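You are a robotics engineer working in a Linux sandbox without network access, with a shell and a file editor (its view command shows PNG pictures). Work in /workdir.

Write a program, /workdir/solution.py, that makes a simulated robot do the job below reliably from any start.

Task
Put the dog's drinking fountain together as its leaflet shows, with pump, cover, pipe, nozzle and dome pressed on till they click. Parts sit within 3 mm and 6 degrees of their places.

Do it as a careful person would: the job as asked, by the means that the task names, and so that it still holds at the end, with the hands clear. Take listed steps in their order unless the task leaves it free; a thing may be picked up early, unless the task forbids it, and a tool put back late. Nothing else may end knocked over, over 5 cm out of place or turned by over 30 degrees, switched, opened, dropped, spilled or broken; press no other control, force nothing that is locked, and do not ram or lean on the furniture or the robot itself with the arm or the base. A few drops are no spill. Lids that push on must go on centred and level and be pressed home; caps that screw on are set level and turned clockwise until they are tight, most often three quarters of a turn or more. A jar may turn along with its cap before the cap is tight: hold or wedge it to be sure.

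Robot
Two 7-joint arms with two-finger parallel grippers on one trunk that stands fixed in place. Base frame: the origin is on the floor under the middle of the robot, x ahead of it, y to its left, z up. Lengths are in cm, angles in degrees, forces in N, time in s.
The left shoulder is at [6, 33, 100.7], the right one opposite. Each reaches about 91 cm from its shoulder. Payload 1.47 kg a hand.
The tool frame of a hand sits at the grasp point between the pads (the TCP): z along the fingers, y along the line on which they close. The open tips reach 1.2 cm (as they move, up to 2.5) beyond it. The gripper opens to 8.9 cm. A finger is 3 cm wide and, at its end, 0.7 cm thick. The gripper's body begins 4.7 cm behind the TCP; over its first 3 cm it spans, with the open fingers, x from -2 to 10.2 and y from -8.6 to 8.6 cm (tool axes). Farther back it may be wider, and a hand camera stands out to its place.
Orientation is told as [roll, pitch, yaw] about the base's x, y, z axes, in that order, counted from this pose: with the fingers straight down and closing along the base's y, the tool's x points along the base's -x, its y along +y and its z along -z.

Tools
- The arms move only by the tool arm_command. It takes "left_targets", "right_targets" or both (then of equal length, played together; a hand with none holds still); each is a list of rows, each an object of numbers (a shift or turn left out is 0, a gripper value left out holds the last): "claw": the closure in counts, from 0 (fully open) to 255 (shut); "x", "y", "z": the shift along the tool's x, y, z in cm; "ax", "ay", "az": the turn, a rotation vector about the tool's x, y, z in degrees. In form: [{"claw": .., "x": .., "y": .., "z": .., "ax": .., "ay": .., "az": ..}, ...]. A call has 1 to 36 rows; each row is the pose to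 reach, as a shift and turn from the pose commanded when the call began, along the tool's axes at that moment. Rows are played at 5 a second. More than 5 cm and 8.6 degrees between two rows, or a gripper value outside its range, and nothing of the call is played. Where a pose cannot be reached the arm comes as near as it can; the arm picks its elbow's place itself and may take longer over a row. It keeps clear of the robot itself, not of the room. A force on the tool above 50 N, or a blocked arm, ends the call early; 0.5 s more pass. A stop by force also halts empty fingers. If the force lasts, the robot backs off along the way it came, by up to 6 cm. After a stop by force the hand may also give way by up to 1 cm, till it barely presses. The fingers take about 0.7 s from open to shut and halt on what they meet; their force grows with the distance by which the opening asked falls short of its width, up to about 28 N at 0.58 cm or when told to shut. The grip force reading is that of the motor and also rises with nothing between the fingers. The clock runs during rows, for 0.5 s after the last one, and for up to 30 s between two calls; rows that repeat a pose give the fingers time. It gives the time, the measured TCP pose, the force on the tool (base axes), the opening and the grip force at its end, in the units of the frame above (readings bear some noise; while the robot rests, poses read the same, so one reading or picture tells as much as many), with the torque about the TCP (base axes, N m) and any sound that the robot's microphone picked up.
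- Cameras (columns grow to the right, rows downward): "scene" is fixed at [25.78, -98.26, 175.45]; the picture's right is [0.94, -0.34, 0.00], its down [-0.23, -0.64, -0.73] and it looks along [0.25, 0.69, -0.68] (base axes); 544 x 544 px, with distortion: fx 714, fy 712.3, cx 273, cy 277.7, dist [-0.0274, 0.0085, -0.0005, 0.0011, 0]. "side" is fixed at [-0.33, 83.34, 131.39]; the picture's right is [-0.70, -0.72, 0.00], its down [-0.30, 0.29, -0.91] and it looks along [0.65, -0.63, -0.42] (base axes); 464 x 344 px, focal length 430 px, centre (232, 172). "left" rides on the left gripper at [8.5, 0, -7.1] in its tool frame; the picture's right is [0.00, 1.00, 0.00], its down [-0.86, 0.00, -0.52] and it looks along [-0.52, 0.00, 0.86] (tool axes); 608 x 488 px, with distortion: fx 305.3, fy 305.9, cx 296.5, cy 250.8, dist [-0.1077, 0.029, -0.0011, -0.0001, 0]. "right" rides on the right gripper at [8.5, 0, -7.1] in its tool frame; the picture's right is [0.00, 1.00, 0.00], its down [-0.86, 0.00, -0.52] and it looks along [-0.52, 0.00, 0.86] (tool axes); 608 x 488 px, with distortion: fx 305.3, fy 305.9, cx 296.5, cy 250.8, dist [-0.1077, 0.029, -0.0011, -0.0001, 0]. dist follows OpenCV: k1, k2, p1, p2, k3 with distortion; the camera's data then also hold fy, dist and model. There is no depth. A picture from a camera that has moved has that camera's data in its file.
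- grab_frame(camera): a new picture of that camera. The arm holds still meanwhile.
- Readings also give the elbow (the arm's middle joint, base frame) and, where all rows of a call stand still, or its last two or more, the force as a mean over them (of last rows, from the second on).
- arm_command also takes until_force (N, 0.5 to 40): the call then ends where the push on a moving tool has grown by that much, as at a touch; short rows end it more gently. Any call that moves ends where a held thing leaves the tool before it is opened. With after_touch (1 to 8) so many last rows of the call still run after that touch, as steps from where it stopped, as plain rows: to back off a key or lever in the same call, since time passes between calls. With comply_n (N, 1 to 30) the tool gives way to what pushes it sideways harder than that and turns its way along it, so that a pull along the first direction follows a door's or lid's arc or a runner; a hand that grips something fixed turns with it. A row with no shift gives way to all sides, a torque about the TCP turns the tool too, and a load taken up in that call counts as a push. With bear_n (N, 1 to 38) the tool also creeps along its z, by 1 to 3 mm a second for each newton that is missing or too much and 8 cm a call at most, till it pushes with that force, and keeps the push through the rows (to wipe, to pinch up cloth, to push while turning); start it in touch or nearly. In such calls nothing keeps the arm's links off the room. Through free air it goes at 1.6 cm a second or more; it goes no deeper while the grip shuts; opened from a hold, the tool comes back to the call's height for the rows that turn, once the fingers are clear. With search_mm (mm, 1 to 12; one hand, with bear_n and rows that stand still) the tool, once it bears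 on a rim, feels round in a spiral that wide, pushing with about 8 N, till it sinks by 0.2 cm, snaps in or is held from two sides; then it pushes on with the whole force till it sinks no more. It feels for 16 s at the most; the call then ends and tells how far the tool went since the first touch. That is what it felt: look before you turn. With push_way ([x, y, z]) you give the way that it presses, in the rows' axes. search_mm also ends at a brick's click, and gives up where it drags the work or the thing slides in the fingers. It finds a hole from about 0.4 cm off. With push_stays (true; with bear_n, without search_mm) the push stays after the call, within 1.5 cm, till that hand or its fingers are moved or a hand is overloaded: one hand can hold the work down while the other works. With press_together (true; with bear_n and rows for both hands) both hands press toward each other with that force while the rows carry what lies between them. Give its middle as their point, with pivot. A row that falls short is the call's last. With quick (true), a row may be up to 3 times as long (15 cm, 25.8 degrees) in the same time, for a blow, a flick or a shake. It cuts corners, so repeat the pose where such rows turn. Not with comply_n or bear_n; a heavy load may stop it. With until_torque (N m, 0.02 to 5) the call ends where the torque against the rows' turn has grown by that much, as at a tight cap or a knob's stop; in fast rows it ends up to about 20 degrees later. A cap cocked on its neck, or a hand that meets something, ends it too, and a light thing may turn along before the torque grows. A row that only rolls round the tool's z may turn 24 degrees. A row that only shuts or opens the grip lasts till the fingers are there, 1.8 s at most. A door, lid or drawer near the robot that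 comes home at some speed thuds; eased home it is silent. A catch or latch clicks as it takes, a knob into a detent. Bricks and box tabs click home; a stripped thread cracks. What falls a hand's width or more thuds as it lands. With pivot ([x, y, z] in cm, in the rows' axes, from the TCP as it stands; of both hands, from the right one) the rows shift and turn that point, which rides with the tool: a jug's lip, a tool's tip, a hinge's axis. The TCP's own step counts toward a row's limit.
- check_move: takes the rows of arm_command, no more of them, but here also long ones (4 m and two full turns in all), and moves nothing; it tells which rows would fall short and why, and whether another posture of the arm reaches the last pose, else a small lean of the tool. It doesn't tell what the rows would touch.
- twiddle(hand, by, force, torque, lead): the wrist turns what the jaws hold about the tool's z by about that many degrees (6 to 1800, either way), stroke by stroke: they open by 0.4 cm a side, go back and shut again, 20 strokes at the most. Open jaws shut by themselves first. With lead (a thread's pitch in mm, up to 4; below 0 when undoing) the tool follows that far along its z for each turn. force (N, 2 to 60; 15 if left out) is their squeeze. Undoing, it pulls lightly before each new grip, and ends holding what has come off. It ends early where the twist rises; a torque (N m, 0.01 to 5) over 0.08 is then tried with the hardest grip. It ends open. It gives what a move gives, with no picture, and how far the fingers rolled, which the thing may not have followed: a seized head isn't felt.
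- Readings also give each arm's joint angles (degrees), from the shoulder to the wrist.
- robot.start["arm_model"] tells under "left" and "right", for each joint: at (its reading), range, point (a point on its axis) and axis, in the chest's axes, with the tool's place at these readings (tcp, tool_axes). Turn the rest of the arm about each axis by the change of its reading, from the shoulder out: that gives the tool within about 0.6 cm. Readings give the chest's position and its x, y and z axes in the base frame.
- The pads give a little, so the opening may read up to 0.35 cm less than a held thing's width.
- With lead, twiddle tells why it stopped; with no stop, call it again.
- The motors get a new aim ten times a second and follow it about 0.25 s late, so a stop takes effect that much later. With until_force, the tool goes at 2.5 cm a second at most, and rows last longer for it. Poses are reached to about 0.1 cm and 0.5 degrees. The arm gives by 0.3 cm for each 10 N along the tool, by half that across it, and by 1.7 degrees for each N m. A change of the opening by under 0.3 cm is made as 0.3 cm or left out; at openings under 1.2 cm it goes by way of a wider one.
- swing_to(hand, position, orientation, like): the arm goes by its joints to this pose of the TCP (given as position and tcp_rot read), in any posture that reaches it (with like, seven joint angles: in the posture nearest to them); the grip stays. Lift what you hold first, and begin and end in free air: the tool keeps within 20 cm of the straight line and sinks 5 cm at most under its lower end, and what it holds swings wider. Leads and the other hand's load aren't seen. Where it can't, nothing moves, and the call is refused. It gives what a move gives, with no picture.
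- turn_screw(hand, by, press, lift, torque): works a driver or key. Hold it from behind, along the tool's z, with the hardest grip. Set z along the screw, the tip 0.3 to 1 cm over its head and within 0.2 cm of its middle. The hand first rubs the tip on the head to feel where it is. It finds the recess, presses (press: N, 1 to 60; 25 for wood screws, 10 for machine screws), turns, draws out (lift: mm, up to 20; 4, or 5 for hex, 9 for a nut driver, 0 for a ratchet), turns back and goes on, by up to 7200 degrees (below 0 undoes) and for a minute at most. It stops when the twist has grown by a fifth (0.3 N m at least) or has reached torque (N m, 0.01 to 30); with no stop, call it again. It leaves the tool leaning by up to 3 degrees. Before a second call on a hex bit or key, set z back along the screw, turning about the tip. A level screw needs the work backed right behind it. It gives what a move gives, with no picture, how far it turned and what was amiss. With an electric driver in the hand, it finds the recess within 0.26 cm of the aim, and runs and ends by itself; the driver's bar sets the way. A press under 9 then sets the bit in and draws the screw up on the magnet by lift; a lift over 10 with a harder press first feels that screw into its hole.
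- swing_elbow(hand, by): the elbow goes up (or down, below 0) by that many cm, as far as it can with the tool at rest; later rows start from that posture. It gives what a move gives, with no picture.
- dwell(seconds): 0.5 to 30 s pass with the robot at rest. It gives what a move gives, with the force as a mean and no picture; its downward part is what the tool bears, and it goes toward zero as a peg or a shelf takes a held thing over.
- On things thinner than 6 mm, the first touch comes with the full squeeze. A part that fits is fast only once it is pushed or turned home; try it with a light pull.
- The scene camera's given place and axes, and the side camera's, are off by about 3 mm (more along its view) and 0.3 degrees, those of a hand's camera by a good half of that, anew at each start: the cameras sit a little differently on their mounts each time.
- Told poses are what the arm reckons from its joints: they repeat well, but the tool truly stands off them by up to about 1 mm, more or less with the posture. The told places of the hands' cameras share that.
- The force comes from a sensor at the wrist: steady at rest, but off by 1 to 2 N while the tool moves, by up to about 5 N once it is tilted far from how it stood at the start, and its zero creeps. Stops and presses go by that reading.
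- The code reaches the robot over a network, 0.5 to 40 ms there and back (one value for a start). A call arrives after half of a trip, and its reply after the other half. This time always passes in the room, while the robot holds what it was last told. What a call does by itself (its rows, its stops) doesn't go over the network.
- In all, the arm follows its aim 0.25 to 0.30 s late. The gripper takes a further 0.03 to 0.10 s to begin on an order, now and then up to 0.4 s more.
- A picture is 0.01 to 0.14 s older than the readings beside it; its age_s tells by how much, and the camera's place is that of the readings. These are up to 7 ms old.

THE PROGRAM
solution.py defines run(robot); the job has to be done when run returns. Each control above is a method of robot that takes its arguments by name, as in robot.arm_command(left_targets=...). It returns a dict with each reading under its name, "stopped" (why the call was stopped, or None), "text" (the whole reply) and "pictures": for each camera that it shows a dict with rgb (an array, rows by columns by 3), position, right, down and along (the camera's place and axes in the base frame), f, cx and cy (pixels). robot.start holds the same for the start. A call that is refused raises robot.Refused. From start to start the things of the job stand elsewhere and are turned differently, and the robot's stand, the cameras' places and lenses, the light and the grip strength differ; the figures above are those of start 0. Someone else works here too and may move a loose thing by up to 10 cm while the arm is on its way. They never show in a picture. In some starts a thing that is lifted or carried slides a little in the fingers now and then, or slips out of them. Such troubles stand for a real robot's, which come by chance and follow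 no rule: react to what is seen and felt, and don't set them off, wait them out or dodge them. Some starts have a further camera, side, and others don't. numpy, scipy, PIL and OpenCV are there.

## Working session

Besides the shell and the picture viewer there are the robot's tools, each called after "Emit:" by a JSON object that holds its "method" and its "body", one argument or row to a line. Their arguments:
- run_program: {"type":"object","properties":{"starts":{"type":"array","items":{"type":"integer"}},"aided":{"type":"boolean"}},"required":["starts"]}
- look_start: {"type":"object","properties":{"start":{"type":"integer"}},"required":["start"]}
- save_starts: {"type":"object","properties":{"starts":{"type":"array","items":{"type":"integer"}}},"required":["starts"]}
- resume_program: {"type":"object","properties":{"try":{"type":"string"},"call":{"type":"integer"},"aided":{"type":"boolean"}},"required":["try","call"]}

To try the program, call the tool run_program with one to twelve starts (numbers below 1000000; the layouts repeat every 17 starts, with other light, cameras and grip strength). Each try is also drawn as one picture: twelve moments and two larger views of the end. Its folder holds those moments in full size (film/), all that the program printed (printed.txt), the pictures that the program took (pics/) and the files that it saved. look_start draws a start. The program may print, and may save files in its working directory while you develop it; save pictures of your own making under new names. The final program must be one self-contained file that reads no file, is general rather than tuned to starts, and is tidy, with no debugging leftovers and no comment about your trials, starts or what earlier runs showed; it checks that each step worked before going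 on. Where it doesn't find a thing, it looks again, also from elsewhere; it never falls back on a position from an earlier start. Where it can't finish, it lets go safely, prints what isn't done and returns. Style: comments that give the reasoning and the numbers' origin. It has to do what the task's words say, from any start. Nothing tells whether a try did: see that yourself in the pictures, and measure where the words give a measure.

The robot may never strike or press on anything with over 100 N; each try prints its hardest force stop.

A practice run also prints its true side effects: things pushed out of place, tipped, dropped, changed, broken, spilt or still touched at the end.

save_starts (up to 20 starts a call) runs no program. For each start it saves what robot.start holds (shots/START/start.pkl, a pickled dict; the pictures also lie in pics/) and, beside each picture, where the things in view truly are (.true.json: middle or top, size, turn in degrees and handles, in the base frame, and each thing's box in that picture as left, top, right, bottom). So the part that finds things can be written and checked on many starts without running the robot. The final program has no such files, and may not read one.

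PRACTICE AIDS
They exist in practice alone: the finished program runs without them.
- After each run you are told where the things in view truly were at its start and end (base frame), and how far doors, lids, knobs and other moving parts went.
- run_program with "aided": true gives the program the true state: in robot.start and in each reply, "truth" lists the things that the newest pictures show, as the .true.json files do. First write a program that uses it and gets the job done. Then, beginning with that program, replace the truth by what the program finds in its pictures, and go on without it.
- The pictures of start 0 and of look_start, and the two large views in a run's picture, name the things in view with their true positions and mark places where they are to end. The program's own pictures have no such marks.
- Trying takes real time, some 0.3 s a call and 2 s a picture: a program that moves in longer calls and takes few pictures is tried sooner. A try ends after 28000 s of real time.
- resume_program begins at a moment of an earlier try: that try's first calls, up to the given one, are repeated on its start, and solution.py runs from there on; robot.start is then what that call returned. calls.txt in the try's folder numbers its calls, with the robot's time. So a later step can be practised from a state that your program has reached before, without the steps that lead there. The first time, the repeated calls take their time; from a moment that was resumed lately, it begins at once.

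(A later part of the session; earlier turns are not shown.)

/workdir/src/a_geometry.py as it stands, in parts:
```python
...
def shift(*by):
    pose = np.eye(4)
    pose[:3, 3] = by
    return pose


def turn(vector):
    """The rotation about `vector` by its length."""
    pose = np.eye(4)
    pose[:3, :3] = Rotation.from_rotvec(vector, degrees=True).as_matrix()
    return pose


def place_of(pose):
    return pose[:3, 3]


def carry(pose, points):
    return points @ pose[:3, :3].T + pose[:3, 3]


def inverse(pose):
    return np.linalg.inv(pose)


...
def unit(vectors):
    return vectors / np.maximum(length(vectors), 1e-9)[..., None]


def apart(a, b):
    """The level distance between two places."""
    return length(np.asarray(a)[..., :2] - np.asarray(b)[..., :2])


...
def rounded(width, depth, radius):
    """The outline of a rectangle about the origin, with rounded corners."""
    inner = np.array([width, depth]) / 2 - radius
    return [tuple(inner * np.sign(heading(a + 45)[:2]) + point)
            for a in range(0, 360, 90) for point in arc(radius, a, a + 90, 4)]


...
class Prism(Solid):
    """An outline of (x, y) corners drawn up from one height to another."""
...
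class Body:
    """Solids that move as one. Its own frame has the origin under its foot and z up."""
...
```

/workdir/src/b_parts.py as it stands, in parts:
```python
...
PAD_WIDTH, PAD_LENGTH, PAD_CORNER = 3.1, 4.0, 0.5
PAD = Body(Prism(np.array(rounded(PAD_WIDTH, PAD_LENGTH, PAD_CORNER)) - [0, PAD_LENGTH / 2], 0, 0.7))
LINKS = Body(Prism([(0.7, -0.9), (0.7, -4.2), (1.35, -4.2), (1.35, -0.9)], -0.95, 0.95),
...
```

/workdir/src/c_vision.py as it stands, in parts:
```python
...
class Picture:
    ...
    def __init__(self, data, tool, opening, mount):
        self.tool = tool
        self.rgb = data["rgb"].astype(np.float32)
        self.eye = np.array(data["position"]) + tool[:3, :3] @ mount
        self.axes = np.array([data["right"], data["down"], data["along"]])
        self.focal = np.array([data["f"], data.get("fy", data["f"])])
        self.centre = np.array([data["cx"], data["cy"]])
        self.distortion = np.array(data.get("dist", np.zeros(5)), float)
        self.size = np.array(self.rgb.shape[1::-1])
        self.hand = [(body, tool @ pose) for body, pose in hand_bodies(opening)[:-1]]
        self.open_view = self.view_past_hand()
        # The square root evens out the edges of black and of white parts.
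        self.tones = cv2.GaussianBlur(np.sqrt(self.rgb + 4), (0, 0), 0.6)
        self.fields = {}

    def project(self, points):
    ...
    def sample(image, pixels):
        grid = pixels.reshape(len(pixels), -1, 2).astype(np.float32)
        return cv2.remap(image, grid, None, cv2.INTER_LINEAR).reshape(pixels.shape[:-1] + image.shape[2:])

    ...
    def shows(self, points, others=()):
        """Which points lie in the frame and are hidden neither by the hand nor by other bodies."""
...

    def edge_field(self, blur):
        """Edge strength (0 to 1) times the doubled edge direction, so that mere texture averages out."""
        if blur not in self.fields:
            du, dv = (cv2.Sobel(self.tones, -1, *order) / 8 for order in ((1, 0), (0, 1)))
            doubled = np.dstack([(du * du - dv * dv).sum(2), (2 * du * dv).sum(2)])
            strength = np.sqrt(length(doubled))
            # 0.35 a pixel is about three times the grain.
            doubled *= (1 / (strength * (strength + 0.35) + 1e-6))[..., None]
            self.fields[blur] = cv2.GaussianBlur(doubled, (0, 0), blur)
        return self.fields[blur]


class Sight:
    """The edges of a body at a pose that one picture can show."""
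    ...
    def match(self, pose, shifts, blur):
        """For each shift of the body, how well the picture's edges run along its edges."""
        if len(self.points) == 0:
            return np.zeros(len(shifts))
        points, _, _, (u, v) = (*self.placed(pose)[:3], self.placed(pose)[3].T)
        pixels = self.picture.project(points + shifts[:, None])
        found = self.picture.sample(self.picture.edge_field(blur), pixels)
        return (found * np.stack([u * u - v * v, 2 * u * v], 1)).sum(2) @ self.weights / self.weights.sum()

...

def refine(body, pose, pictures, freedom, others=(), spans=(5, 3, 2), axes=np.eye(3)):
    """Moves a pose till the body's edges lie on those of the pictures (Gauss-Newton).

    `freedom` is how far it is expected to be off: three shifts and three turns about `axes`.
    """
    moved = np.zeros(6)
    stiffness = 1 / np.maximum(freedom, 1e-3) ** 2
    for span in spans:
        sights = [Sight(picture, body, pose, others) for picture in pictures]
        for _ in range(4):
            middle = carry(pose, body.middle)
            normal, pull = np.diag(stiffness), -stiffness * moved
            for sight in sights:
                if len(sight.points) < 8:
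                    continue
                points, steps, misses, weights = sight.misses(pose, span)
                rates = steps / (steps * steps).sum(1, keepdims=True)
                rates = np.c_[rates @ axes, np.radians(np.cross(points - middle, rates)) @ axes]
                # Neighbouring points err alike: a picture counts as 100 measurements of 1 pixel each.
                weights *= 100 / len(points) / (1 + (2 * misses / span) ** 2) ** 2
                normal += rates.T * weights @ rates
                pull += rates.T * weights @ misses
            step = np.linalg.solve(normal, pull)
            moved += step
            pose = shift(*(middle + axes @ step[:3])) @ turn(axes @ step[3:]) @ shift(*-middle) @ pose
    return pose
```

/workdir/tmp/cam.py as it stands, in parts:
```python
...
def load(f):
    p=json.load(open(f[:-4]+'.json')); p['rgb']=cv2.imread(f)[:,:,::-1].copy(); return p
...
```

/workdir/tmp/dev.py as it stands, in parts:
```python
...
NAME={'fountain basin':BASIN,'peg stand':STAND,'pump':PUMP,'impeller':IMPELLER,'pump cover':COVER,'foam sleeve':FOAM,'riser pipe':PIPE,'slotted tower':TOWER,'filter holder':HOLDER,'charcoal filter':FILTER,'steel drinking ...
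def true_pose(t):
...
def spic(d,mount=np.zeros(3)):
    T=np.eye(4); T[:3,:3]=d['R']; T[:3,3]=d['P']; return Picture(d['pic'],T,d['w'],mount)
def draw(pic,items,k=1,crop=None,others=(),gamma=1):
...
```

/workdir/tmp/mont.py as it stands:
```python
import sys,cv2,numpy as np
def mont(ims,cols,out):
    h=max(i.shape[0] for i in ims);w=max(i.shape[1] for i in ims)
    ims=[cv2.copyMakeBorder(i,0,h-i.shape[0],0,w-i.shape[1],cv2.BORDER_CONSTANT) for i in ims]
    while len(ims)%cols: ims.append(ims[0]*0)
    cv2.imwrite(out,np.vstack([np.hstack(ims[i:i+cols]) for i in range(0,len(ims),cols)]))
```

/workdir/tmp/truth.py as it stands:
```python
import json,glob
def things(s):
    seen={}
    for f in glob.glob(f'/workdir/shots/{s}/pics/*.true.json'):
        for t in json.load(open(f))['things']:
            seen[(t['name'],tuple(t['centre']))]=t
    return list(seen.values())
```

View /workdir/tmp/o.png

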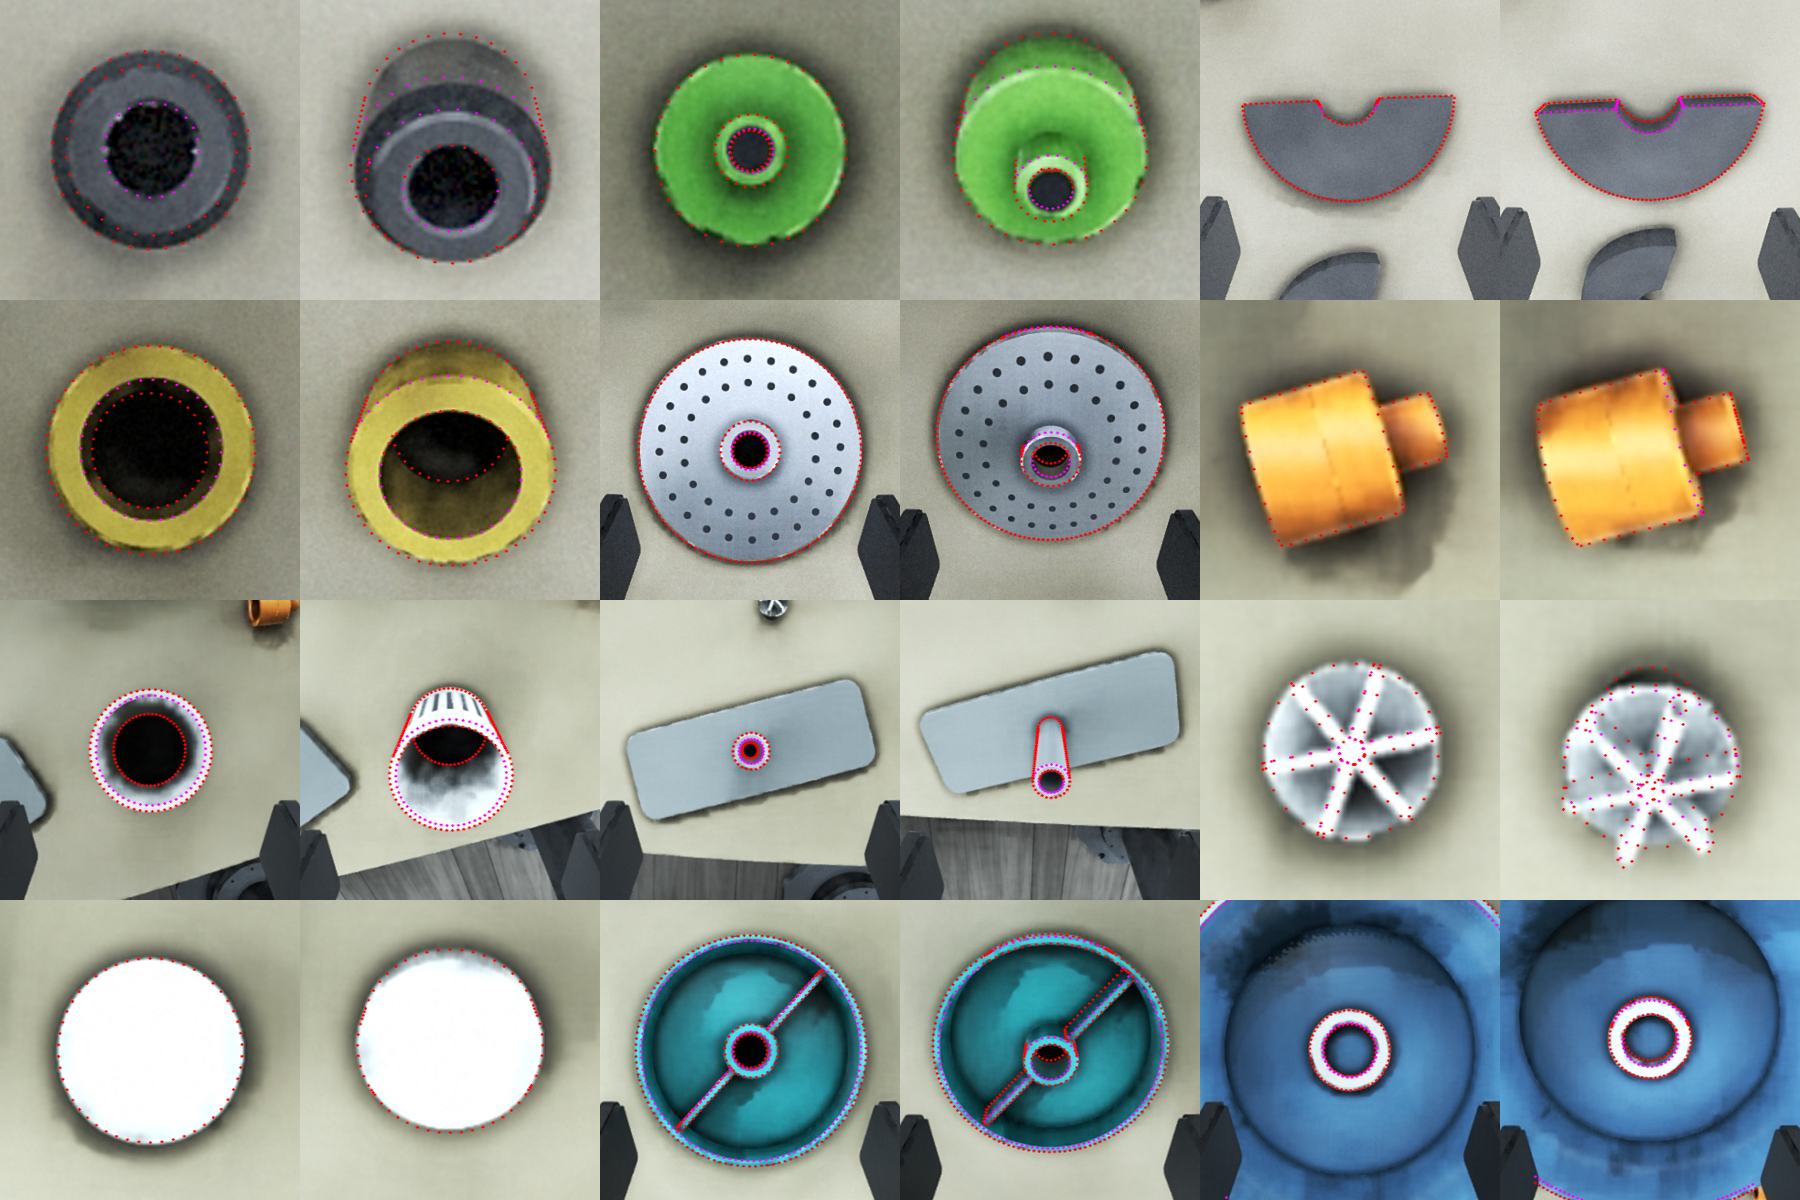

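```bash
cd /workdir; python - <<'E'
s=open('src/c_vision.py').read()
i=s.index('def refine(')
s=s[:i]+'''def refine(bodies, pictures, freedom, others=(), spans=(5, 3, 2), axes=np.eye(3)):
    """The common motion that lays the bodies' edges on those of the pictures (Gauss-Newton).

    `freedom` is how far they are expected to be off: three shifts and three turns about `axes`.
    """
    motion, moved = np.eye(4), np.zeros(6)
    stiffness = 1 / np.maximum(freedom, 1e-3) ** 2
    for span in spans:
        placed = [(body, motion @ pose) for body, pose in bodies]
        sights = [(Sight(picture, *placed[k], [*placed[:k], *placed[k + 1:], *others]), bodies[k][1])
                  for picture in pictures for k in range(len(bodies))]
        for _ in range(4):
            middle = carry(motion @ bodies[0][1], bodies[0][0].middle)
            normal, pull = np.diag(stiffness), -stiffness * moved
            for sight, pose in sights:
                if len(sight.points) < 8:
                    continue
                points, steps, misses, weights = sight.misses(motion @ pose, span)
                rates = steps / (steps * steps).sum(1, keepdims=True)
                rates = np.c_[rates @ axes, np.radians(np.cross(points - middle, rates)) @ axes]
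                # Neighbouring points err alike: a sight counts as 100 measurements at most, of 1 pixel each.
                weights *= min(1, 100 / len(points)) / (1 + (2 * misses / span) ** 2) ** 2
                normal += rates.T * weights @ rates
                pull += rates.T * weights @ misses
            step = np.linalg.solve(normal, pull)
            moved += step
            motion = shift(*(middle + axes @ step[:3])) @ turn(axes @ step[3:]) @ shift(*-middle) @ motion
    return motion
'''
s=s.replace('''        points, _, _, (u, v) = (*self.placed(pose)[:3], self.placed(pose)[3].T)
''','''        points, _, _, normals = self.placed(pose)
        u, v = normals.T
''')
open('src/c_vision.py','w').write(s)
E
cat > tmp/t2.py <<'E'
from dev import *
ims=[]; A=[]
for s in (1,2,3,4,6,7,9,10,11,13):
    D=pickle.load(open(f'runs/010_start{s}/shots.pkl','rb'))
    for h in ('left','right'):
        ds=[d for d in D if d['hand']==h]; ms=[]
        for d in ds:
            p=spic(d); pads=p.hand[:2]; p.hand=[]
            M=refine(pads,[p],np.array([.3,.3,.3,0,0,0]),spans=(10,6,3,2))
            ms.append(-p.tool[:3,:3].T@place_of(M))
            if s in(3,7) and d is ds[0]:
                ims.append(draw(p,[(b,M@q) for b,q in pads],2,gamma=.5)[560:976,200:1000]); 
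        ms=np.array(ms); m=np.median(ms,0)
        errs=[];errs0=[]
        for d in ds:
            if d['tag'] in('fountain basin','pump','impeller'):
                t=[t for t in d['truth'] if t['name']==d['tag']]
                if not t: continue
                t=t[0]; k=NAME[t['name']]; P=true_pose(t)
                for mm,E in((m,errs),(m*0,errs0)):
                    p=spic(d,mm); M=refine([(k.body,P)],[p],np.array([1,1,.5 if k is BASIN else 0,0,0,0]),spans=(8,5,3,2)); E.append(p.tool[:3,:3].T@place_of(M))
        A.append((m,np.mean(errs0,0),np.mean(errs,0)))
        print(s,h,m,ms.std(0),'raw',np.array(errs0).ravel(),'cal',np.array(errs).ravel(),ds[0]['w'])
A=np.array(A); print(A.mean(0),A.std(0))
mont(ims,2,'tmp/o.png')
E
python tmp/t2.py
```

```text
1 left [-0.28 -0.15  0.06] [0.04 0.01 0.02] raw [0.17 0.13 0.03 0.13 0.19 0.25] cal [-0.06 -0.02 -0.01 -0.15  0.04  0.31] 8.88
1 right [-0.12 -0.04  0.07] [0.03 0.01 0.01] raw [ 0.02 -0.08  0.  ] cal [-0.07 -0.12 -0.01] 8.88
2 left [ 0.   -0.01  0.01] [0.03 0.02 0.06] raw [ 0.27 -0.26  0.05  0.27 -0.22  0.15] cal [ 0.28 -0.27  0.05  0.28 -0.23  0.16] 8.87
2 right [-0.3   0.06  0.27] [0.01 0.02 0.05] raw [ 0.03 -0.17  0.01] cal [-0.16 -0.1  -0.04] 8.87
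3 left [-0.14 -0.17  0.24] [0.03 0.02 0.02] raw [-0.01  0.23 -0.   -0.04  0.19  0.1 ] cal [-0.04  0.06 -0.01 -0.17  0.02  0.34] 8.88
3 right [-0.01  0.07  0.03] [0.01 0.03 0.02] raw [-0.07  0.06 -0.01] cal [-0.07  0.13 -0.01] 8.88
4 left [-0.04  0.22  0.01] [0.04 0.02 0.02] raw [-0.07 -0.17 -0.01 -0.17 -0.11  0.36] cal [-0.11  0.05 -0.02 -0.21  0.11  0.37] 8.88
4 right [-0.14  0.06  0.25] [0.   0.   0.03] raw [-0.   -0.15 -0.  ] cal [-0.03 -0.09 -0.01] 8.88
6 left [-0.21 -0.08  0.15] [0.02 0.02 0.03] raw [0.17 0.09 0.03 0.13 0.12 0.21] cal [ 0.04  0.01  0.01 -0.07  0.03  0.35] 8.88
6 right [0.03 0.08 0.01] [0.02 0.02 0.02] raw [-0.07 -0.16 -0.01] cal [-0.04 -0.08 -0.01] 8.88
7 left [-0.    0.15  0.14] [0.04 0.01 0.02] raw [-0.13 -0.18 -0.02 -0.25 -0.16  0.16] cal [-0.08 -0.03 -0.01 -0.25 -0.01  0.3 ] 8.87
7 right [-0.19 -0.08  0.22] [0.01 0.02 0.09] raw [-0.06 -0.14 -0.01] cal [-0.19 -0.22 -0.03] 8.87
9 left [-0.04 -0.07  0.11] [0.03 0.02 0.02] raw [-0.05  0.01 -0.01 -0.13  0.08  0.28] cal [-0.04 -0.05 -0.01 -0.17  0.01  0.39] 8.88
9 right [-0.21  0.08  0.2 ] [0.01 0.   0.02] raw [ 0.04 -0.03  0.01] cal [-0.07  0.06 -0.01] 8.88
10 left [-0.17 -0.07  0.11] [0.02 0.01 0.02] raw [0.1  0.07 0.02 0.12 0.05 0.24] cal [-0.01  0.   -0.   -0.04 -0.02  0.35] 8.89
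10 right [0.26 0.17 0.04] [0.01 0.01 0.02] raw [-0.4  -0.27 -0.07] cal [-0.14 -0.09 -0.03] 8.89
11 left [-0.06 -0.   -0.07] [0.05 0.01 0.02] raw [ 0.07  0.06  0.01 -0.04  0.11  0.4 ] cal [-0.02  0.06 -0.   -0.09  0.1   0.33] 8.88
11 right [-0.3   0.12  0.11] [0.01 0.03 0.02] raw [ 0.14 -0.11  0.02] cal [-0.1   0.01 -0.02] 8.88
13 left [ 0.31  0.06 -0.03] [0.04 0.03 0.03] raw [-0.2  -0.37 -0.04 -0.11 -0.33 -0.1 ] cal [ 0.07 -0.31  0.01  0.2  -0.27 -0.12] 8.89
13 right [-0.1  -0.06 -0.2 ] [0.01 0.03 0.03] raw [0.3  0.   0.05] cal [ 0.14 -0.05  0.02] 8.89
[[-0.09  0.02  0.09]
 [ 0.   -0.06  0.05]
 [-0.05 -0.05  0.06]] [[0.16 0.1  0.12]
 [0.16 0.15 0.08]
 [0.11 0.11 0.09]]
```

View /workdir/tmp/o.png

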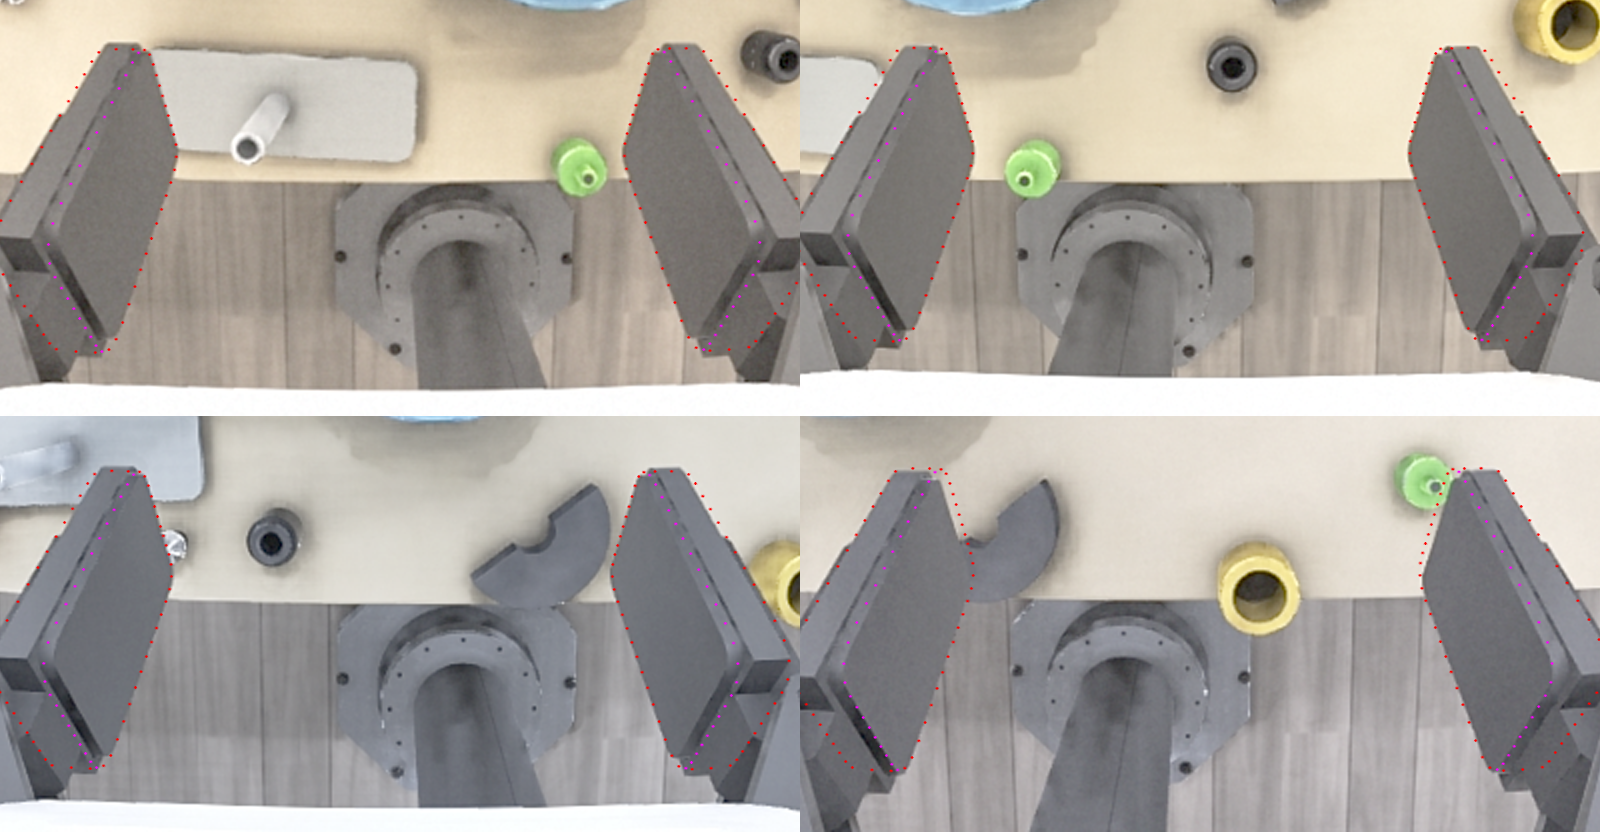

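```bash
cd /workdir; cat > tmp/t3.py <<'E'
from dev import *
from scipy.optimize import least_squares
import copy
out={}
for s in (1,2,3,4,6,7,9,10,11,13):
    D=pickle.load(open(f'runs/010_start{s}/shots.pkl','rb'))
    for h in ('left','right'):
        ds=[d for d in D if d['hand']==h]; ps=[spic(d) for d in ds]; base=[(p.eye.copy(),p.axes.copy()) for p in ps]
        def setm(x):
            for p,(e,a) in zip(ps,base):
                R=p.tool[:3,:3]; p.eye=e+R@x[:3]; p.axes=a@turn(R@x[3:6])[:3,:3].T
        x=np.zeros(6)
        for span in (6,4,2,2):
            setm(x); C=[]
            for p,d in zip(ps,ds):
                for t in d['truth']:
                    if t['name'] in NAME and NAME[t['name']] in (BASIN,COVER,FOAM,TOWER,HOLDER,PUMP,NOZZLE,DOME):
                        k=NAME[t['name']]; P=true_pose(t); S=Sight(p,k.body,P)
                        if len(S.points)<10 or S.share<.8: continue
                        pts,_,px,n=S.placed(P); _,_,m,w=S.misses(P,span)
                        C.append((p,pts,px+m[:,None]*n,n,np.sqrt(w*min(1,100/len(w)))))
            def f(x):
                setm(x); return np.concatenate([((p.project(pts)-q)*n).sum(1)*w for p,pts,q,n,w in C])
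            x=least_squares(f,x,loss='cauchy',f_scale=.7).x
        out[s,h]=x; print(s,h,x[:3],x[3:],'at pads',x[:3]+np.cross(np.radians(x[3:]),[-8.5,0,7.1]))
pickle.dump(out,open('tmp/mounts.pkl','wb'))
A=np.array(list(out.values())); print(A.mean(0),A.std(0))
E
python tmp/t3.py
```

```text
1 left [-0.12 -0.27 -0.13] [-0.22 -0.    0.06] at pads [-0.12 -0.26 -0.14]
1 right [ 0.01  0.09 -0.09] [-0.08 -0.07  0.22] at pads [ 0.    0.06 -0.1 ]
2 left [-0.27  0.23 -0.05] [-0.16 -0.09  0.2 ] at pads [-0.28  0.22 -0.06]
2 right [-0.08  0.1   0.19] [-0.13 -0.07 -0.1 ] at pads [-0.09  0.13  0.17]
3 left [ 0.06 -0.19  0.07] [ 0.03 -0.12 -0.22] at pads [ 0.04 -0.16  0.06]
3 right [ 0.19 -0.01 -0.13] [ 0.05 -0.26  0.06] at pads [ 0.15 -0.02 -0.17]
4 left [ 0.18  0.03 -0.19] [-0.26 -0.14 -0.39] at pads [ 0.16  0.12 -0.22]
4 right [-0.02  0.13 -0.02] [-0.1   0.1   0.18] at pads [-0.01  0.12 -0.01]
6 left [-0.03  0.12 -0.1 ] [ 0.57 -0.3  -0.03] at pads [-0.07  0.05 -0.15]
6 right [ 0.13  0.09 -0.15] [-0.07 -0.21 -0.  ] at pads [ 0.1   0.1  -0.18]
7 left [ 0.23  0.15 -0.07] [ 0.03  0.02 -0.05] at pads [ 0.23  0.16 -0.07]
7 right [-0.03  0.13  0.42] [-0.05 -0.15  0.13] at pads [-0.05  0.12  0.4 ]
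9 left [ 0.1  -0.05 -0.16] [-0.04  0.03  0.07] at pads [ 0.1  -0.06 -0.16]
9 right [-0.06  0.14  0.  ] [0.17 0.03 0.01] at pads [-0.06  0.11  0.01]
10 left [-0.13 -0.11 -0.13] [-0.19  0.12 -0.17] at pads [-0.12 -0.06 -0.12]
10 right [ 0.22 -0.08 -0.3 ] [-0.4   0.44 -0.16] at pads [ 0.28 -0.   -0.23]
11 left [ 0.01  0.08 -0.26] [0.28 0.03 0.07] at pads [ 0.02  0.04 -0.25]
11 right [-0.15  0.06 -0.12] [-0.05 -0.01 -0.31] at pads [-0.15  0.11 -0.12]
13 left [0.05 0.33 0.18] [-0.08  0.09  0.02] at pads [0.06 0.34 0.2 ]
13 right [-0.09 -0.08 -0.29] [-0.1  -0.36 -0.13] at pads [-0.14 -0.05 -0.34]
[ 0.01  0.04 -0.07 -0.04 -0.05 -0.03] [0.13 0.14 0.17 0.2  0.17 0.16]
```

```bash
cd /workdir; cat > tmp/t4.py <<'E'
from dev import *
M=pickle.load(open('tmp/mounts.pkl','rb'))
ims=[]
for s,h in ((2,'left'),(13,'left'),(10,'right'),(7,'right')):
    D=pickle.load(open(f'runs/010_start{s}/shots.pkl','rb'))
    d=[d for d in D if d['hand']==h][2]; x=M[s,h]
    p=spic(d,x[:3]+np.cross(np.radians(x[3:]),[-8.5,0,7.1])); pads=p.hand[:2]; p.hand=[]
    im=draw(p,pads,3,gamma=.5)[860:1400]; ims.append(np.hstack([im[:,250:700],im[:,1120:1570]]))
mont(ims,2,'tmp/o.png')
E
python tmp/t4.py
```

```text
(no output)
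```

View /workdir/tmp/o.png

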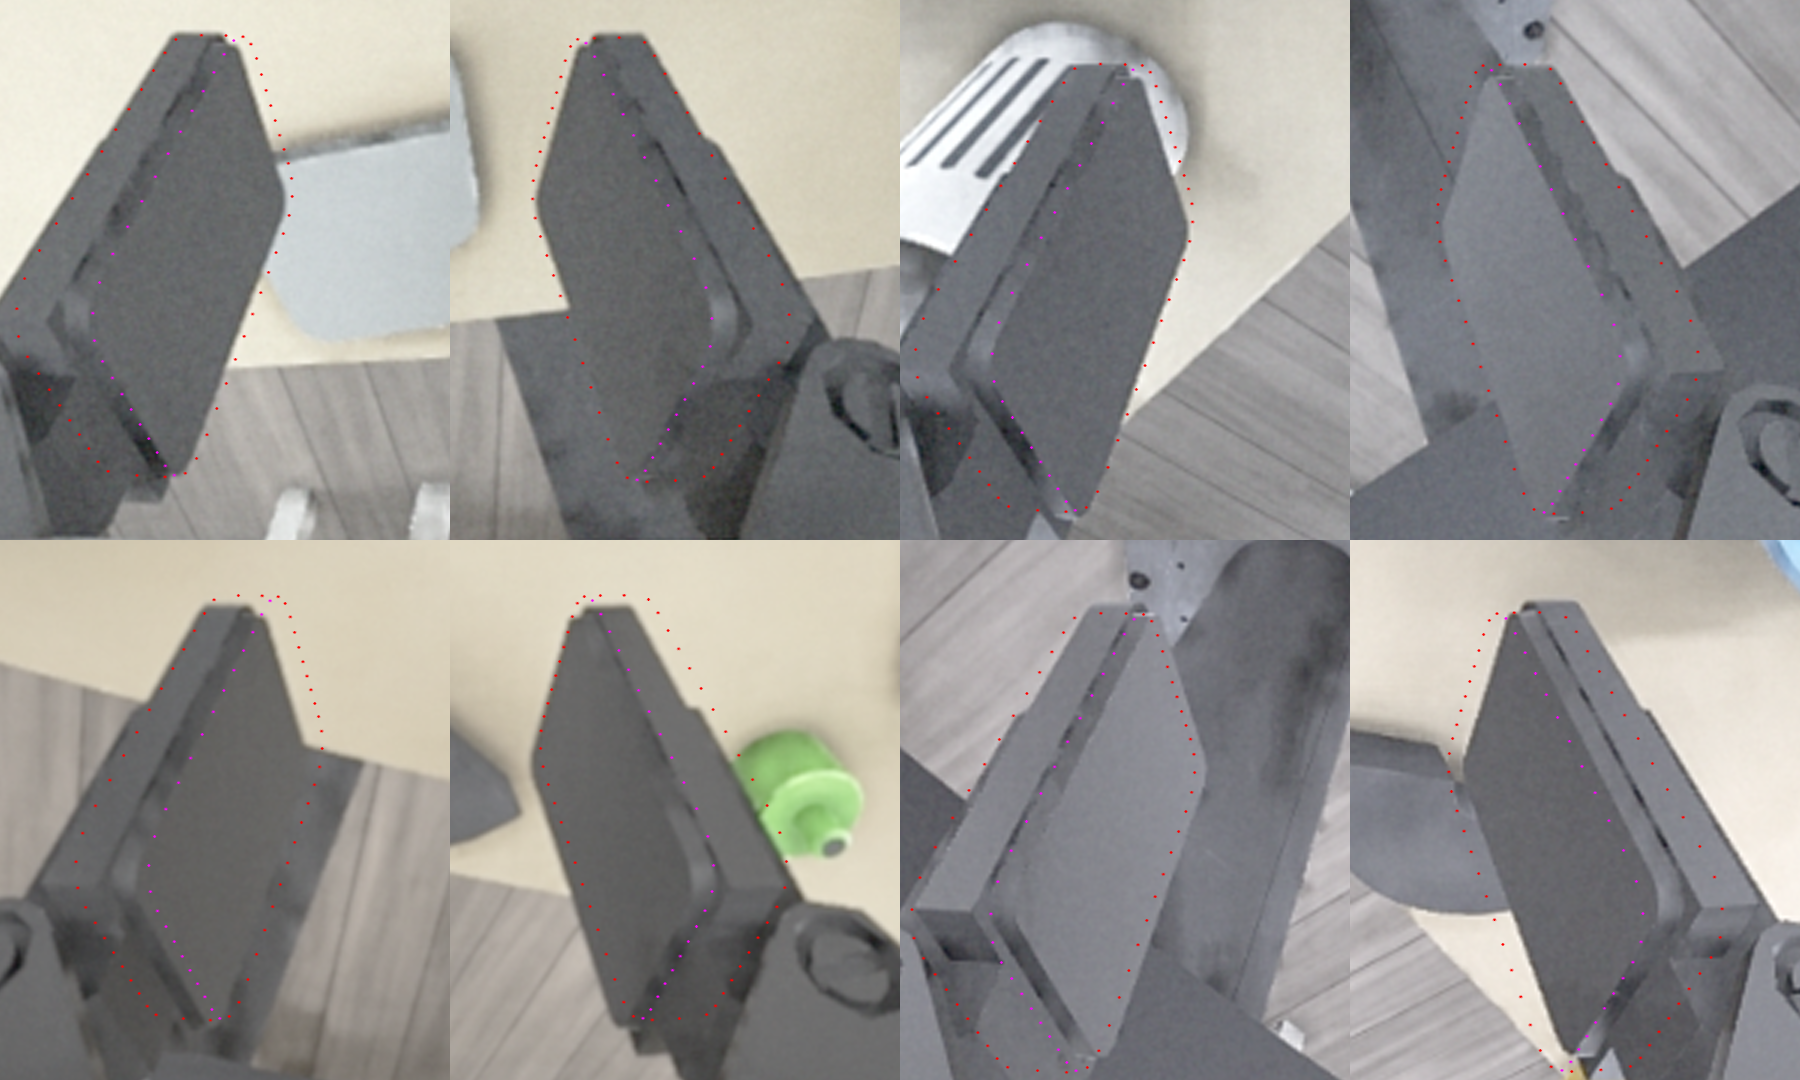

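```bash
cd /workdir; cat > tmp/t5.py <<'E'
from dev import *
from scipy.optimize import minimize
M=pickle.load(open('tmp/mounts.pkl','rb'))
ps=[]
for (s,h),x in M.items():
    D=pickle.load(open(f'runs/010_start{s}/shots.pkl','rb'))
    for d in [d for d in D if d['hand']==h][1:3]:
        p=spic(d,x[:3]+np.cross(np.radians(x[3:]),[-8.5,0,7.1])); p.pads=p.hand[:2]; p.hand=[]; p.key=(s,h); ps.append(p)
# straight contour pieces in finger frame (x, y=-back from tip, z=outward)
def lines(sg):
    t=np.linspace(0,1,10)[:,None]
    return {'outer':(np.array([sg*1.55,-.2,.7])+t*[0,-1.5,0],Y),'tip':(np.array([sg*1.55,0,.25])+t*[0,0,.35],Z),'padtip':(np.array([-1.,-.1,0])+t*[2,0,0],X),'padfar':(np.array([-sg*1.45,-.6,0])+t*[0,-2,0],Y)}
res={}
for p in ps:
    for k,(b,pose) in enumerate(p.pads):
        sg=np.sign(carry(inverse(pose),p.eye)[0])
        for n,(pts,dr) in lines(sg).items():
            S=Sight(p,b,pose); S.points=pts; S.directions=np.tile(dr,(10,1)); S.weights=np.ones(10)
            P,steps,px,nn=S.placed(pose)
            offs=np.arange(-12,12.1,.25); t=p.sample(p.tones,px[:,None]+offs[:,None]*nn[:,None]).sum(2).mean(0); g=np.abs(np.gradient(t))
            if g.max()<.6: continue
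            d=(steps.mean(0)*offs[g.argmax()])@pose[:3,:3]*[sg,1,1]
            res.setdefault(n,[]).append(d)
for n,v in res.items(): print(n,len(v),np.median(v,0).round(3),np.std(v,0))
E
python tmp/t5.py
```

```text
outer 74 [ 0.01 -0.    0.02] [0.06 0.   0.08]
tip 75 [-0.13 -0.11 -0.  ] [0.06 0.05 0.  ]
padtip 67 [ 0.   -0.03  0.05] [0.   0.04 0.08]
padfar 51 [ 0.   -0.    0.01] [0.04 0.   0.09]
```

```bash
cd /workdir; python - <<'E'
s=open('src/b_parts.py').read()
s=s.replace("PAD = Body(Prism(np.array(rounded(PAD_WIDTH, PAD_LENGTH, PAD_CORNER)) - [0, PAD_LENGTH / 2], 0, 0.7))",
"""PAD = Body(Prism(np.array(rounded(PAD_WIDTH, PAD_LENGTH, PAD_CORNER)) - [0, PAD_LENGTH / 2], 0.2, 0.72),
           Prism(np.array(rounded(2.9, 3.75, 0.35)) - [0, PAD_LENGTH / 2], 0.02, 0.2))""")
open('src/b_parts.py','w').write(s)
E
cat > tmp/t2.py <<'E'
from dev import *
MM=pickle.load(open('tmp/mounts.pkl','rb'))
A=[]
for (s,h),x in MM.items():
    D=pickle.load(open(f'runs/010_start{s}/shots.pkl','rb'))
    ds=[d for d in D if d['hand']==h]; ms=[]
    for d in ds:
        p=spic(d); pads=p.hand[:2]; links=p.hand[2:]; p.hand=[]
        g=np.mgrid[-.6:.61:.08,-.6:.61:.08,-.6:.61:.08].reshape(3,-1).T
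        sc=sum(Sight(p,*q,links).match(q[1],g,1.5) for q in pads); M0=shift(*g[sc.argmax()])
        M=refine([(b,M0@q) for b,q in pads],[p],np.array([.3,.3,.3,0,0,0]),links,spans=(3,2))@M0
        ms.append(-p.tool[:3,:3].T@place_of(M))
    ms=np.array(ms); m=np.median(ms,0); t=x[:3]+np.cross(np.radians(x[3:]),[-8.5,0,7.1])
    A.append(m-t); print(s,h,m,ms.std(0),'minus truth',m-t,sc.max().round(2))
A=np.array(A); print(A.mean(0),A.std(0))
E
python tmp/t2.py
```

```text
1 left [-0.17 -0.15 -0.1 ] [0.01 0.02 0.02] minus truth [-0.05  0.1   0.04] 0.63
1 right [-0.02 -0.03 -0.08] [0.03 0.02 0.02] minus truth [-0.03 -0.09  0.02] 0.61
2 left [-0.33  0.23  0.03] [0.02 0.01 0.01] minus truth [-0.05  0.01  0.1 ] 0.71
2 right [-0.26  0.07  0.29] [0.02 0.02 0.02] minus truth [-0.17 -0.05  0.11] 0.63
3 left [-0.05 -0.18  0.08] [0.02 0.02 0.02] minus truth [-0.09 -0.02  0.02] 0.72
3 right [ 0.12  0.07 -0.13] [0.02 0.03 0.01] minus truth [-0.03  0.09  0.04] 0.62
4 left [ 0.01  0.21 -0.13] [0.02 0.02 0.02] minus truth [-0.15  0.09  0.09] 0.67
4 right [-0.03  0.08  0.13] [0.02 0.01 0.  ] minus truth [-0.02 -0.04  0.14] 0.58
6 left [-0.15 -0.08 -0.02] [0.03 0.03 0.02] minus truth [-0.08 -0.13  0.12] 0.65
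6 right [ 0.12  0.08 -0.15] [0.01 0.02 0.02] minus truth [ 0.02 -0.02  0.03] 0.57
7 left [0.11 0.14 0.  ] [0.02 0.01 0.02] minus truth [-0.11 -0.01  0.07] 0.69
7 right [-0.15 -0.07  0.35] [0.02 0.02 0.01] minus truth [-0.1  -0.19 -0.04] 0.6
9 left [ 0.06 -0.07 -0.06] [0.03 0.02 0.01] minus truth [-0.04 -0.01  0.09] 0.72
9 right [-0.11  0.09  0.05] [0.01 0.   0.01] minus truth [-0.06 -0.03  0.04] 0.82
10 left [-0.09 -0.07 -0.06] [0.03 0.01 0.02] minus truth [ 0.03 -0.01  0.06] 0.7
10 right [ 0.43  0.19 -0.12] [0.02 0.01 0.01] minus truth [0.16 0.19 0.11] 0.56
11 left [ 0.03 -0.   -0.22] [0.02 0.02 0.01] minus truth [ 0.01 -0.04  0.04] 0.77
11 right [-0.24  0.12 -0.04] [0.01 0.03 0.02] minus truth [-0.09  0.01  0.08] 0.71
13 left [-0.03  0.31  0.29] [0.02 0.02 0.01] minus truth [-0.09 -0.03  0.1 ] 0.68
13 right [-0.03 -0.05 -0.38] [0.02 0.03 0.03] minus truth [ 0.1  -0.   -0.03] 0.65
[-0.04 -0.01  0.06] [0.08 0.08 0.05]
```

```bash
cd /workdir; cat > tmp/t6.py <<'E'
from dev import *
MM=pickle.load(open('tmp/mounts.pkl','rb'))
S={}
for (s,h),x in MM.items():
    D=pickle.load(open(f'runs/010_start{s}/shots.pkl','rb'))
    ds=[d for d in D if d['hand']==h]; tabs=[]
    for d in ds:
        p=spic(d,x[:3]); rgb=cv2.GaussianBlur(p.rgb,(0,0),1)
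        g=np.mgrid[46:84:.7,-55:55:.7,74:75].reshape(3,-1).T
        T=[t for t in d['truth'] if t['name'] in NAME]; B=[(NAME[t['name']].body,true_pose(t)) for t in T]
        g=g[p.shows(g,B)]; 
        for b,P in B: g=g[apart(g,carry(P,b.middle))>b.radius+.3]
        if len(g)<50: continue
        c=p.sample(rgb,p.project(g)); tab=np.median(c,0); tabs.append(tab)
        S.setdefault('table',[]).append(((c+6)/(tab+6))[::10])
        for t,(b,P) in zip(T,B):
            pts=carry(P,b.skin); n=b.normals@P[:3,:3].T; ok=(unit(p.eye-pts)*n).sum(1)>.4; pts=pts[ok][::3]
            pts=pts[p.shows(pts,B)]
            if len(pts): c=p.sample(rgb,p.project(pts)); S.setdefault(t['name'],[]).append(((c+6)/(tab+6))[::max(1,len(c)//40)])
    tabs=np.array(tabs); print(s,h,tabs[:,1].round(),np.log(tabs[:,0]/tabs[:,1]),np.log(tabs[:,2]/tabs[:,1]))
ims=[]
for n,v in S.items():
    v=np.log(np.concatenate(v)); a,b,l=v[:,0]-v[:,1],v[:,2]-v[:,1],v.mean(1)
    print('%-22s'%n,'r/g',np.percentile(a,[5,25,50,75,95]),'b/g',np.percentile(b,[5,25,50,75,95]),'l',np.percentile(l,[5,25,50,75,95]))
E
python tmp/t6.py
```

```text
1 left [145. 155. 178. 173. 143.] [0.07 0.07 0.04 0.05 0.06] [-0.21 -0.19 -0.13 -0.15 -0.19]
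1 right [166. 174. 201. 187.] [0.07 0.07 0.05 0.05] [-0.21 -0.22 -0.18 -0.18]
2 left [178. 181. 170. 189. 172.] [0.05 0.05 0.05 0.05 0.05] [-0.19 -0.19 -0.2  -0.19 -0.2 ]
2 right [174. 166. 157. 158.] [0.14 0.14 0.15 0.14] [-0.24 -0.24 -0.25 -0.25]
3 left [180. 177. 217. 198. 171.] [0.14 0.12 0.11 0.11 0.13] [-0.27 -0.26 -0.21 -0.21 -0.26]
3 right [191. 165. 182. 198.] [0.12 0.12 0.11 0.1 ] [-0.26 -0.28 -0.25 -0.24]
4 left [150. 148. 172. 185. 194.] [-0.   -0.   -0.01 -0.   -0.  ] [-0.07 -0.08 -0.07 -0.07 -0.07]
4 right [205. 204. 206. 202.] [0.03 0.03 0.03 0.03] [-0.09 -0.09 -0.09 -0.08]
6 left [170. 155. 147. 185. 149.] [0.1  0.09 0.11 0.07 0.1 ] [-0.22 -0.22 -0.25 -0.18 -0.23]
6 right [155. 163. 165. 161.] [0.07 0.07 0.06 0.07] [-0.21 -0.21 -0.19 -0.2 ]
7 left [172. 158. 188. 161. 165.] [0.03 0.03 0.02 0.03 0.03] [-0.09 -0.09 -0.05 -0.09 -0.08]
7 right [190. 172. 187. 186.] [0.06 0.06 0.06 0.06] [-0.1  -0.1  -0.11 -0.1 ]
9 left [165. 168. 187. 189. 172.] [0.03 0.03 0.03 0.02 0.03] [-0.17 -0.17 -0.15 -0.12 -0.16]
9 right [159. 168. 170. 173.] [0.1  0.1  0.1  0.11] [-0.19 -0.19 -0.18 -0.18]
10 left [143. 146. 189. 187. 152.] [0.11 0.11 0.08 0.08 0.11] [-0.22 -0.23 -0.18 -0.17 -0.22]
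10 right [161. 153. 160. 163.] [0.09 0.09 0.09 0.08] [-0.23 -0.23 -0.23 -0.22]
11 left [151. 150. 184. 177. 153.] [0.07 0.07 0.05 0.05 0.07] [-0.27 -0.27 -0.22 -0.22 -0.24]
11 right [158. 175. 177. 190.] [0.1  0.09 0.08 0.08] [-0.25 -0.24 -0.21 -0.22]
13 left [180. 182. 168. 192. 168.] [0.02 0.02 0.03 0.02 0.03] [-0.09 -0.09 -0.1  -0.08 -0.1 ]
13 right [161. 152. 166. 173.] [0.02 0.02 0.02 0.01] [-0.05 -0.06 -0.04 -0.04]
table                  r/g [-0.02 -0.01 -0.    0.01  0.02] b/g [-0.03 -0.01  0.    0.02  0.05] l [-0.48 -0.1  -0.    0.07  0.16]
fountain basin         r/g [-0.54 -0.49 -0.44 -0.34 -0.14] b/g [0.22 0.37 0.44 0.48 0.52] l [-1.23 -0.69 -0.44 -0.24  0.15]
impeller               r/g [-0.09 -0.07 -0.06 -0.04 -0.  ] b/g [0.03 0.11 0.15 0.18 0.21] l [-1.37 -0.48 -0.13  0.09  0.27]
foam sleeve            r/g [0.03 0.05 0.09 0.12 0.15] b/g [-0.7  -0.63 -0.57 -0.5  -0.23] l [-1.96 -0.87 -0.43 -0.14 -0.04]
slotted tower          r/g [-0.09 -0.07 -0.06 -0.04 -0.01] b/g [0.04 0.12 0.15 0.18 0.21] l [-1.53 -0.6  -0.08  0.19  0.36]
filter holder          r/g [-1.38 -0.98 -0.83 -0.69 -0.45] b/g [0.13 0.19 0.2  0.22 0.24] l [-1.77 -1.22 -0.84 -0.55 -0.25]
charcoal filter        r/g [-0.1  -0.09 -0.08 -0.07 -0.01] b/g [0.07 0.21 0.22 0.24 0.26] l [-1.68 -1.12 -1.01 -0.93 -0.79]
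steel drinking plate   r/g [-0.11 -0.09 -0.08 -0.06 -0.  ] b/g [0.03 0.13 0.2  0.23 0.25] l [-0.87  0.1   0.27  0.37  0.45]
pump                   r/g [-0.11 -0.09 -0.07 -0.03  0.  ] b/g [0.03 0.13 0.2  0.23 0.27] l [-2.91 -1.81 -1.42 -1.13 -0.75]
pump cover             r/g [-0.67 -0.6  -0.54 -0.42 -0.19] b/g [-0.81 -0.71 -0.61 -0.44 -0.13] l [-1.03 -0.67 -0.46 -0.3  -0.1 ]
riser pipe             r/g [-0.14 -0.13 -0.11 -0.09 -0.08] b/g [0.16 0.19 0.21 0.24 0.25] l [-1.17 -0.48 -0.21 -0.05  0.11]
nozzle                 r/g [0.14 0.27 0.35 0.47 0.63] b/g [-0.82 -0.63 -0.51 -0.36 -0.1 ] l [-1.28 -0.64 -0.32 -0.14  0.01]
splash dome            r/g [-0.09 -0.08 -0.06 -0.05 -0.03] b/g [0.07 0.12 0.17 0.2  0.23] l [-0.63  0.2   0.36  0.43  0.51]
peg stand              r/g [-0.12 -0.11 -0.1  -0.09 -0.05] b/g [0.12 0.15 0.18 0.2  0.21] l [-0.76 -0.19 -0.08 -0.01  0.1 ]
```

```bash
cd /workdir; python - <<'E'
s=open('src/c_vision.py').read()
s=s.replace('''    def edge_field(self, blur):''','''    def sort_colours(self, table_colour):
        """Marks each pixel's paint. Taken against the table's colour, light and camera drop out."""
        red, green, blue = np.moveaxis(np.log((cv2.GaussianBlur(self.rgb, (0, 0), 0.8) + 6) / (table_colour + 6)), 2, 0)
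        light, red, blue = (red + green + blue) / 3, red - green, blue - green
        # The table is a warm beige, so white, grey and black things all come out bluish.
        grey = (red > -0.22) & (red < 0.01) & (blue > 0.07) & (blue < 0.34)
        self.colours = {name: mask * self.open_view for name, mask in {
            "table": (np.abs(red) < 0.05) & (blue > -0.1) & (blue < 0.07) & (light > -1.3) & (light < 0.33),
            "pale": grey & (light > -0.75) | (light > 0.3),
            "black": grey & (light < -0.55) | (light < -1.5),
            "blue": (red < -0.15) & (blue > 0.28),
            "teal": (red < -0.35) & (blue > 0) & (blue < 0.32),
            "green": (red < -0.2) & (blue < -0.15),
            "yellow": (red > -0.08) & (red < 0.2) & (blue < -0.25),
            "orange": (red > 0.15) & (blue < -0.1)}.items()}

    def edge_field(self, blur):''')
s=s.replace("        self.fields = {}\n","        self.fields, self.colours = {}, {}\n")
open('src/c_vision.py','w').write(s)
E
cat > tmp/t7.py <<'E'
from dev import *
COL={'table':(150,190,210),'pale':(255,255,255),'black':(90,0,90),'blue':(255,100,0),'teal':(160,160,0),'green':(0,255,0),'yellow':(0,255,255),'orange':(0,100,255)}
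ims=[]
for s in (3,13,11):
    D=pickle.load(open(f'runs/010_start{s}/shots.pkl','rb'))
    for h,ks in (('left',(0,4)),('right',(0,1))):
        ps=[spic(d) for d in D if d['hand']==h]
        g=np.mgrid[46:84:.7,-55:55:.7,74:75].reshape(3,-1).T
        tab=np.median(np.concatenate([p.sample(p.rgb,p.project(g[p.shows(g)])) for p in ps[:2]]),0)
        for k in ks:
            p=ps[k]; p.sort_colours(tab); im=np.zeros(p.rgb.shape,np.uint8)
            for n,c in COL.items(): im[p.colours[n]>0]=c
            ims.append(cv2.resize(im,None,fx=.75,fy=.75,interpolation=cv2.INTER_AREA))
mont(ims,4,'tmp/o.png')
E
python tmp/t7.py
```

```text
(no output)
```

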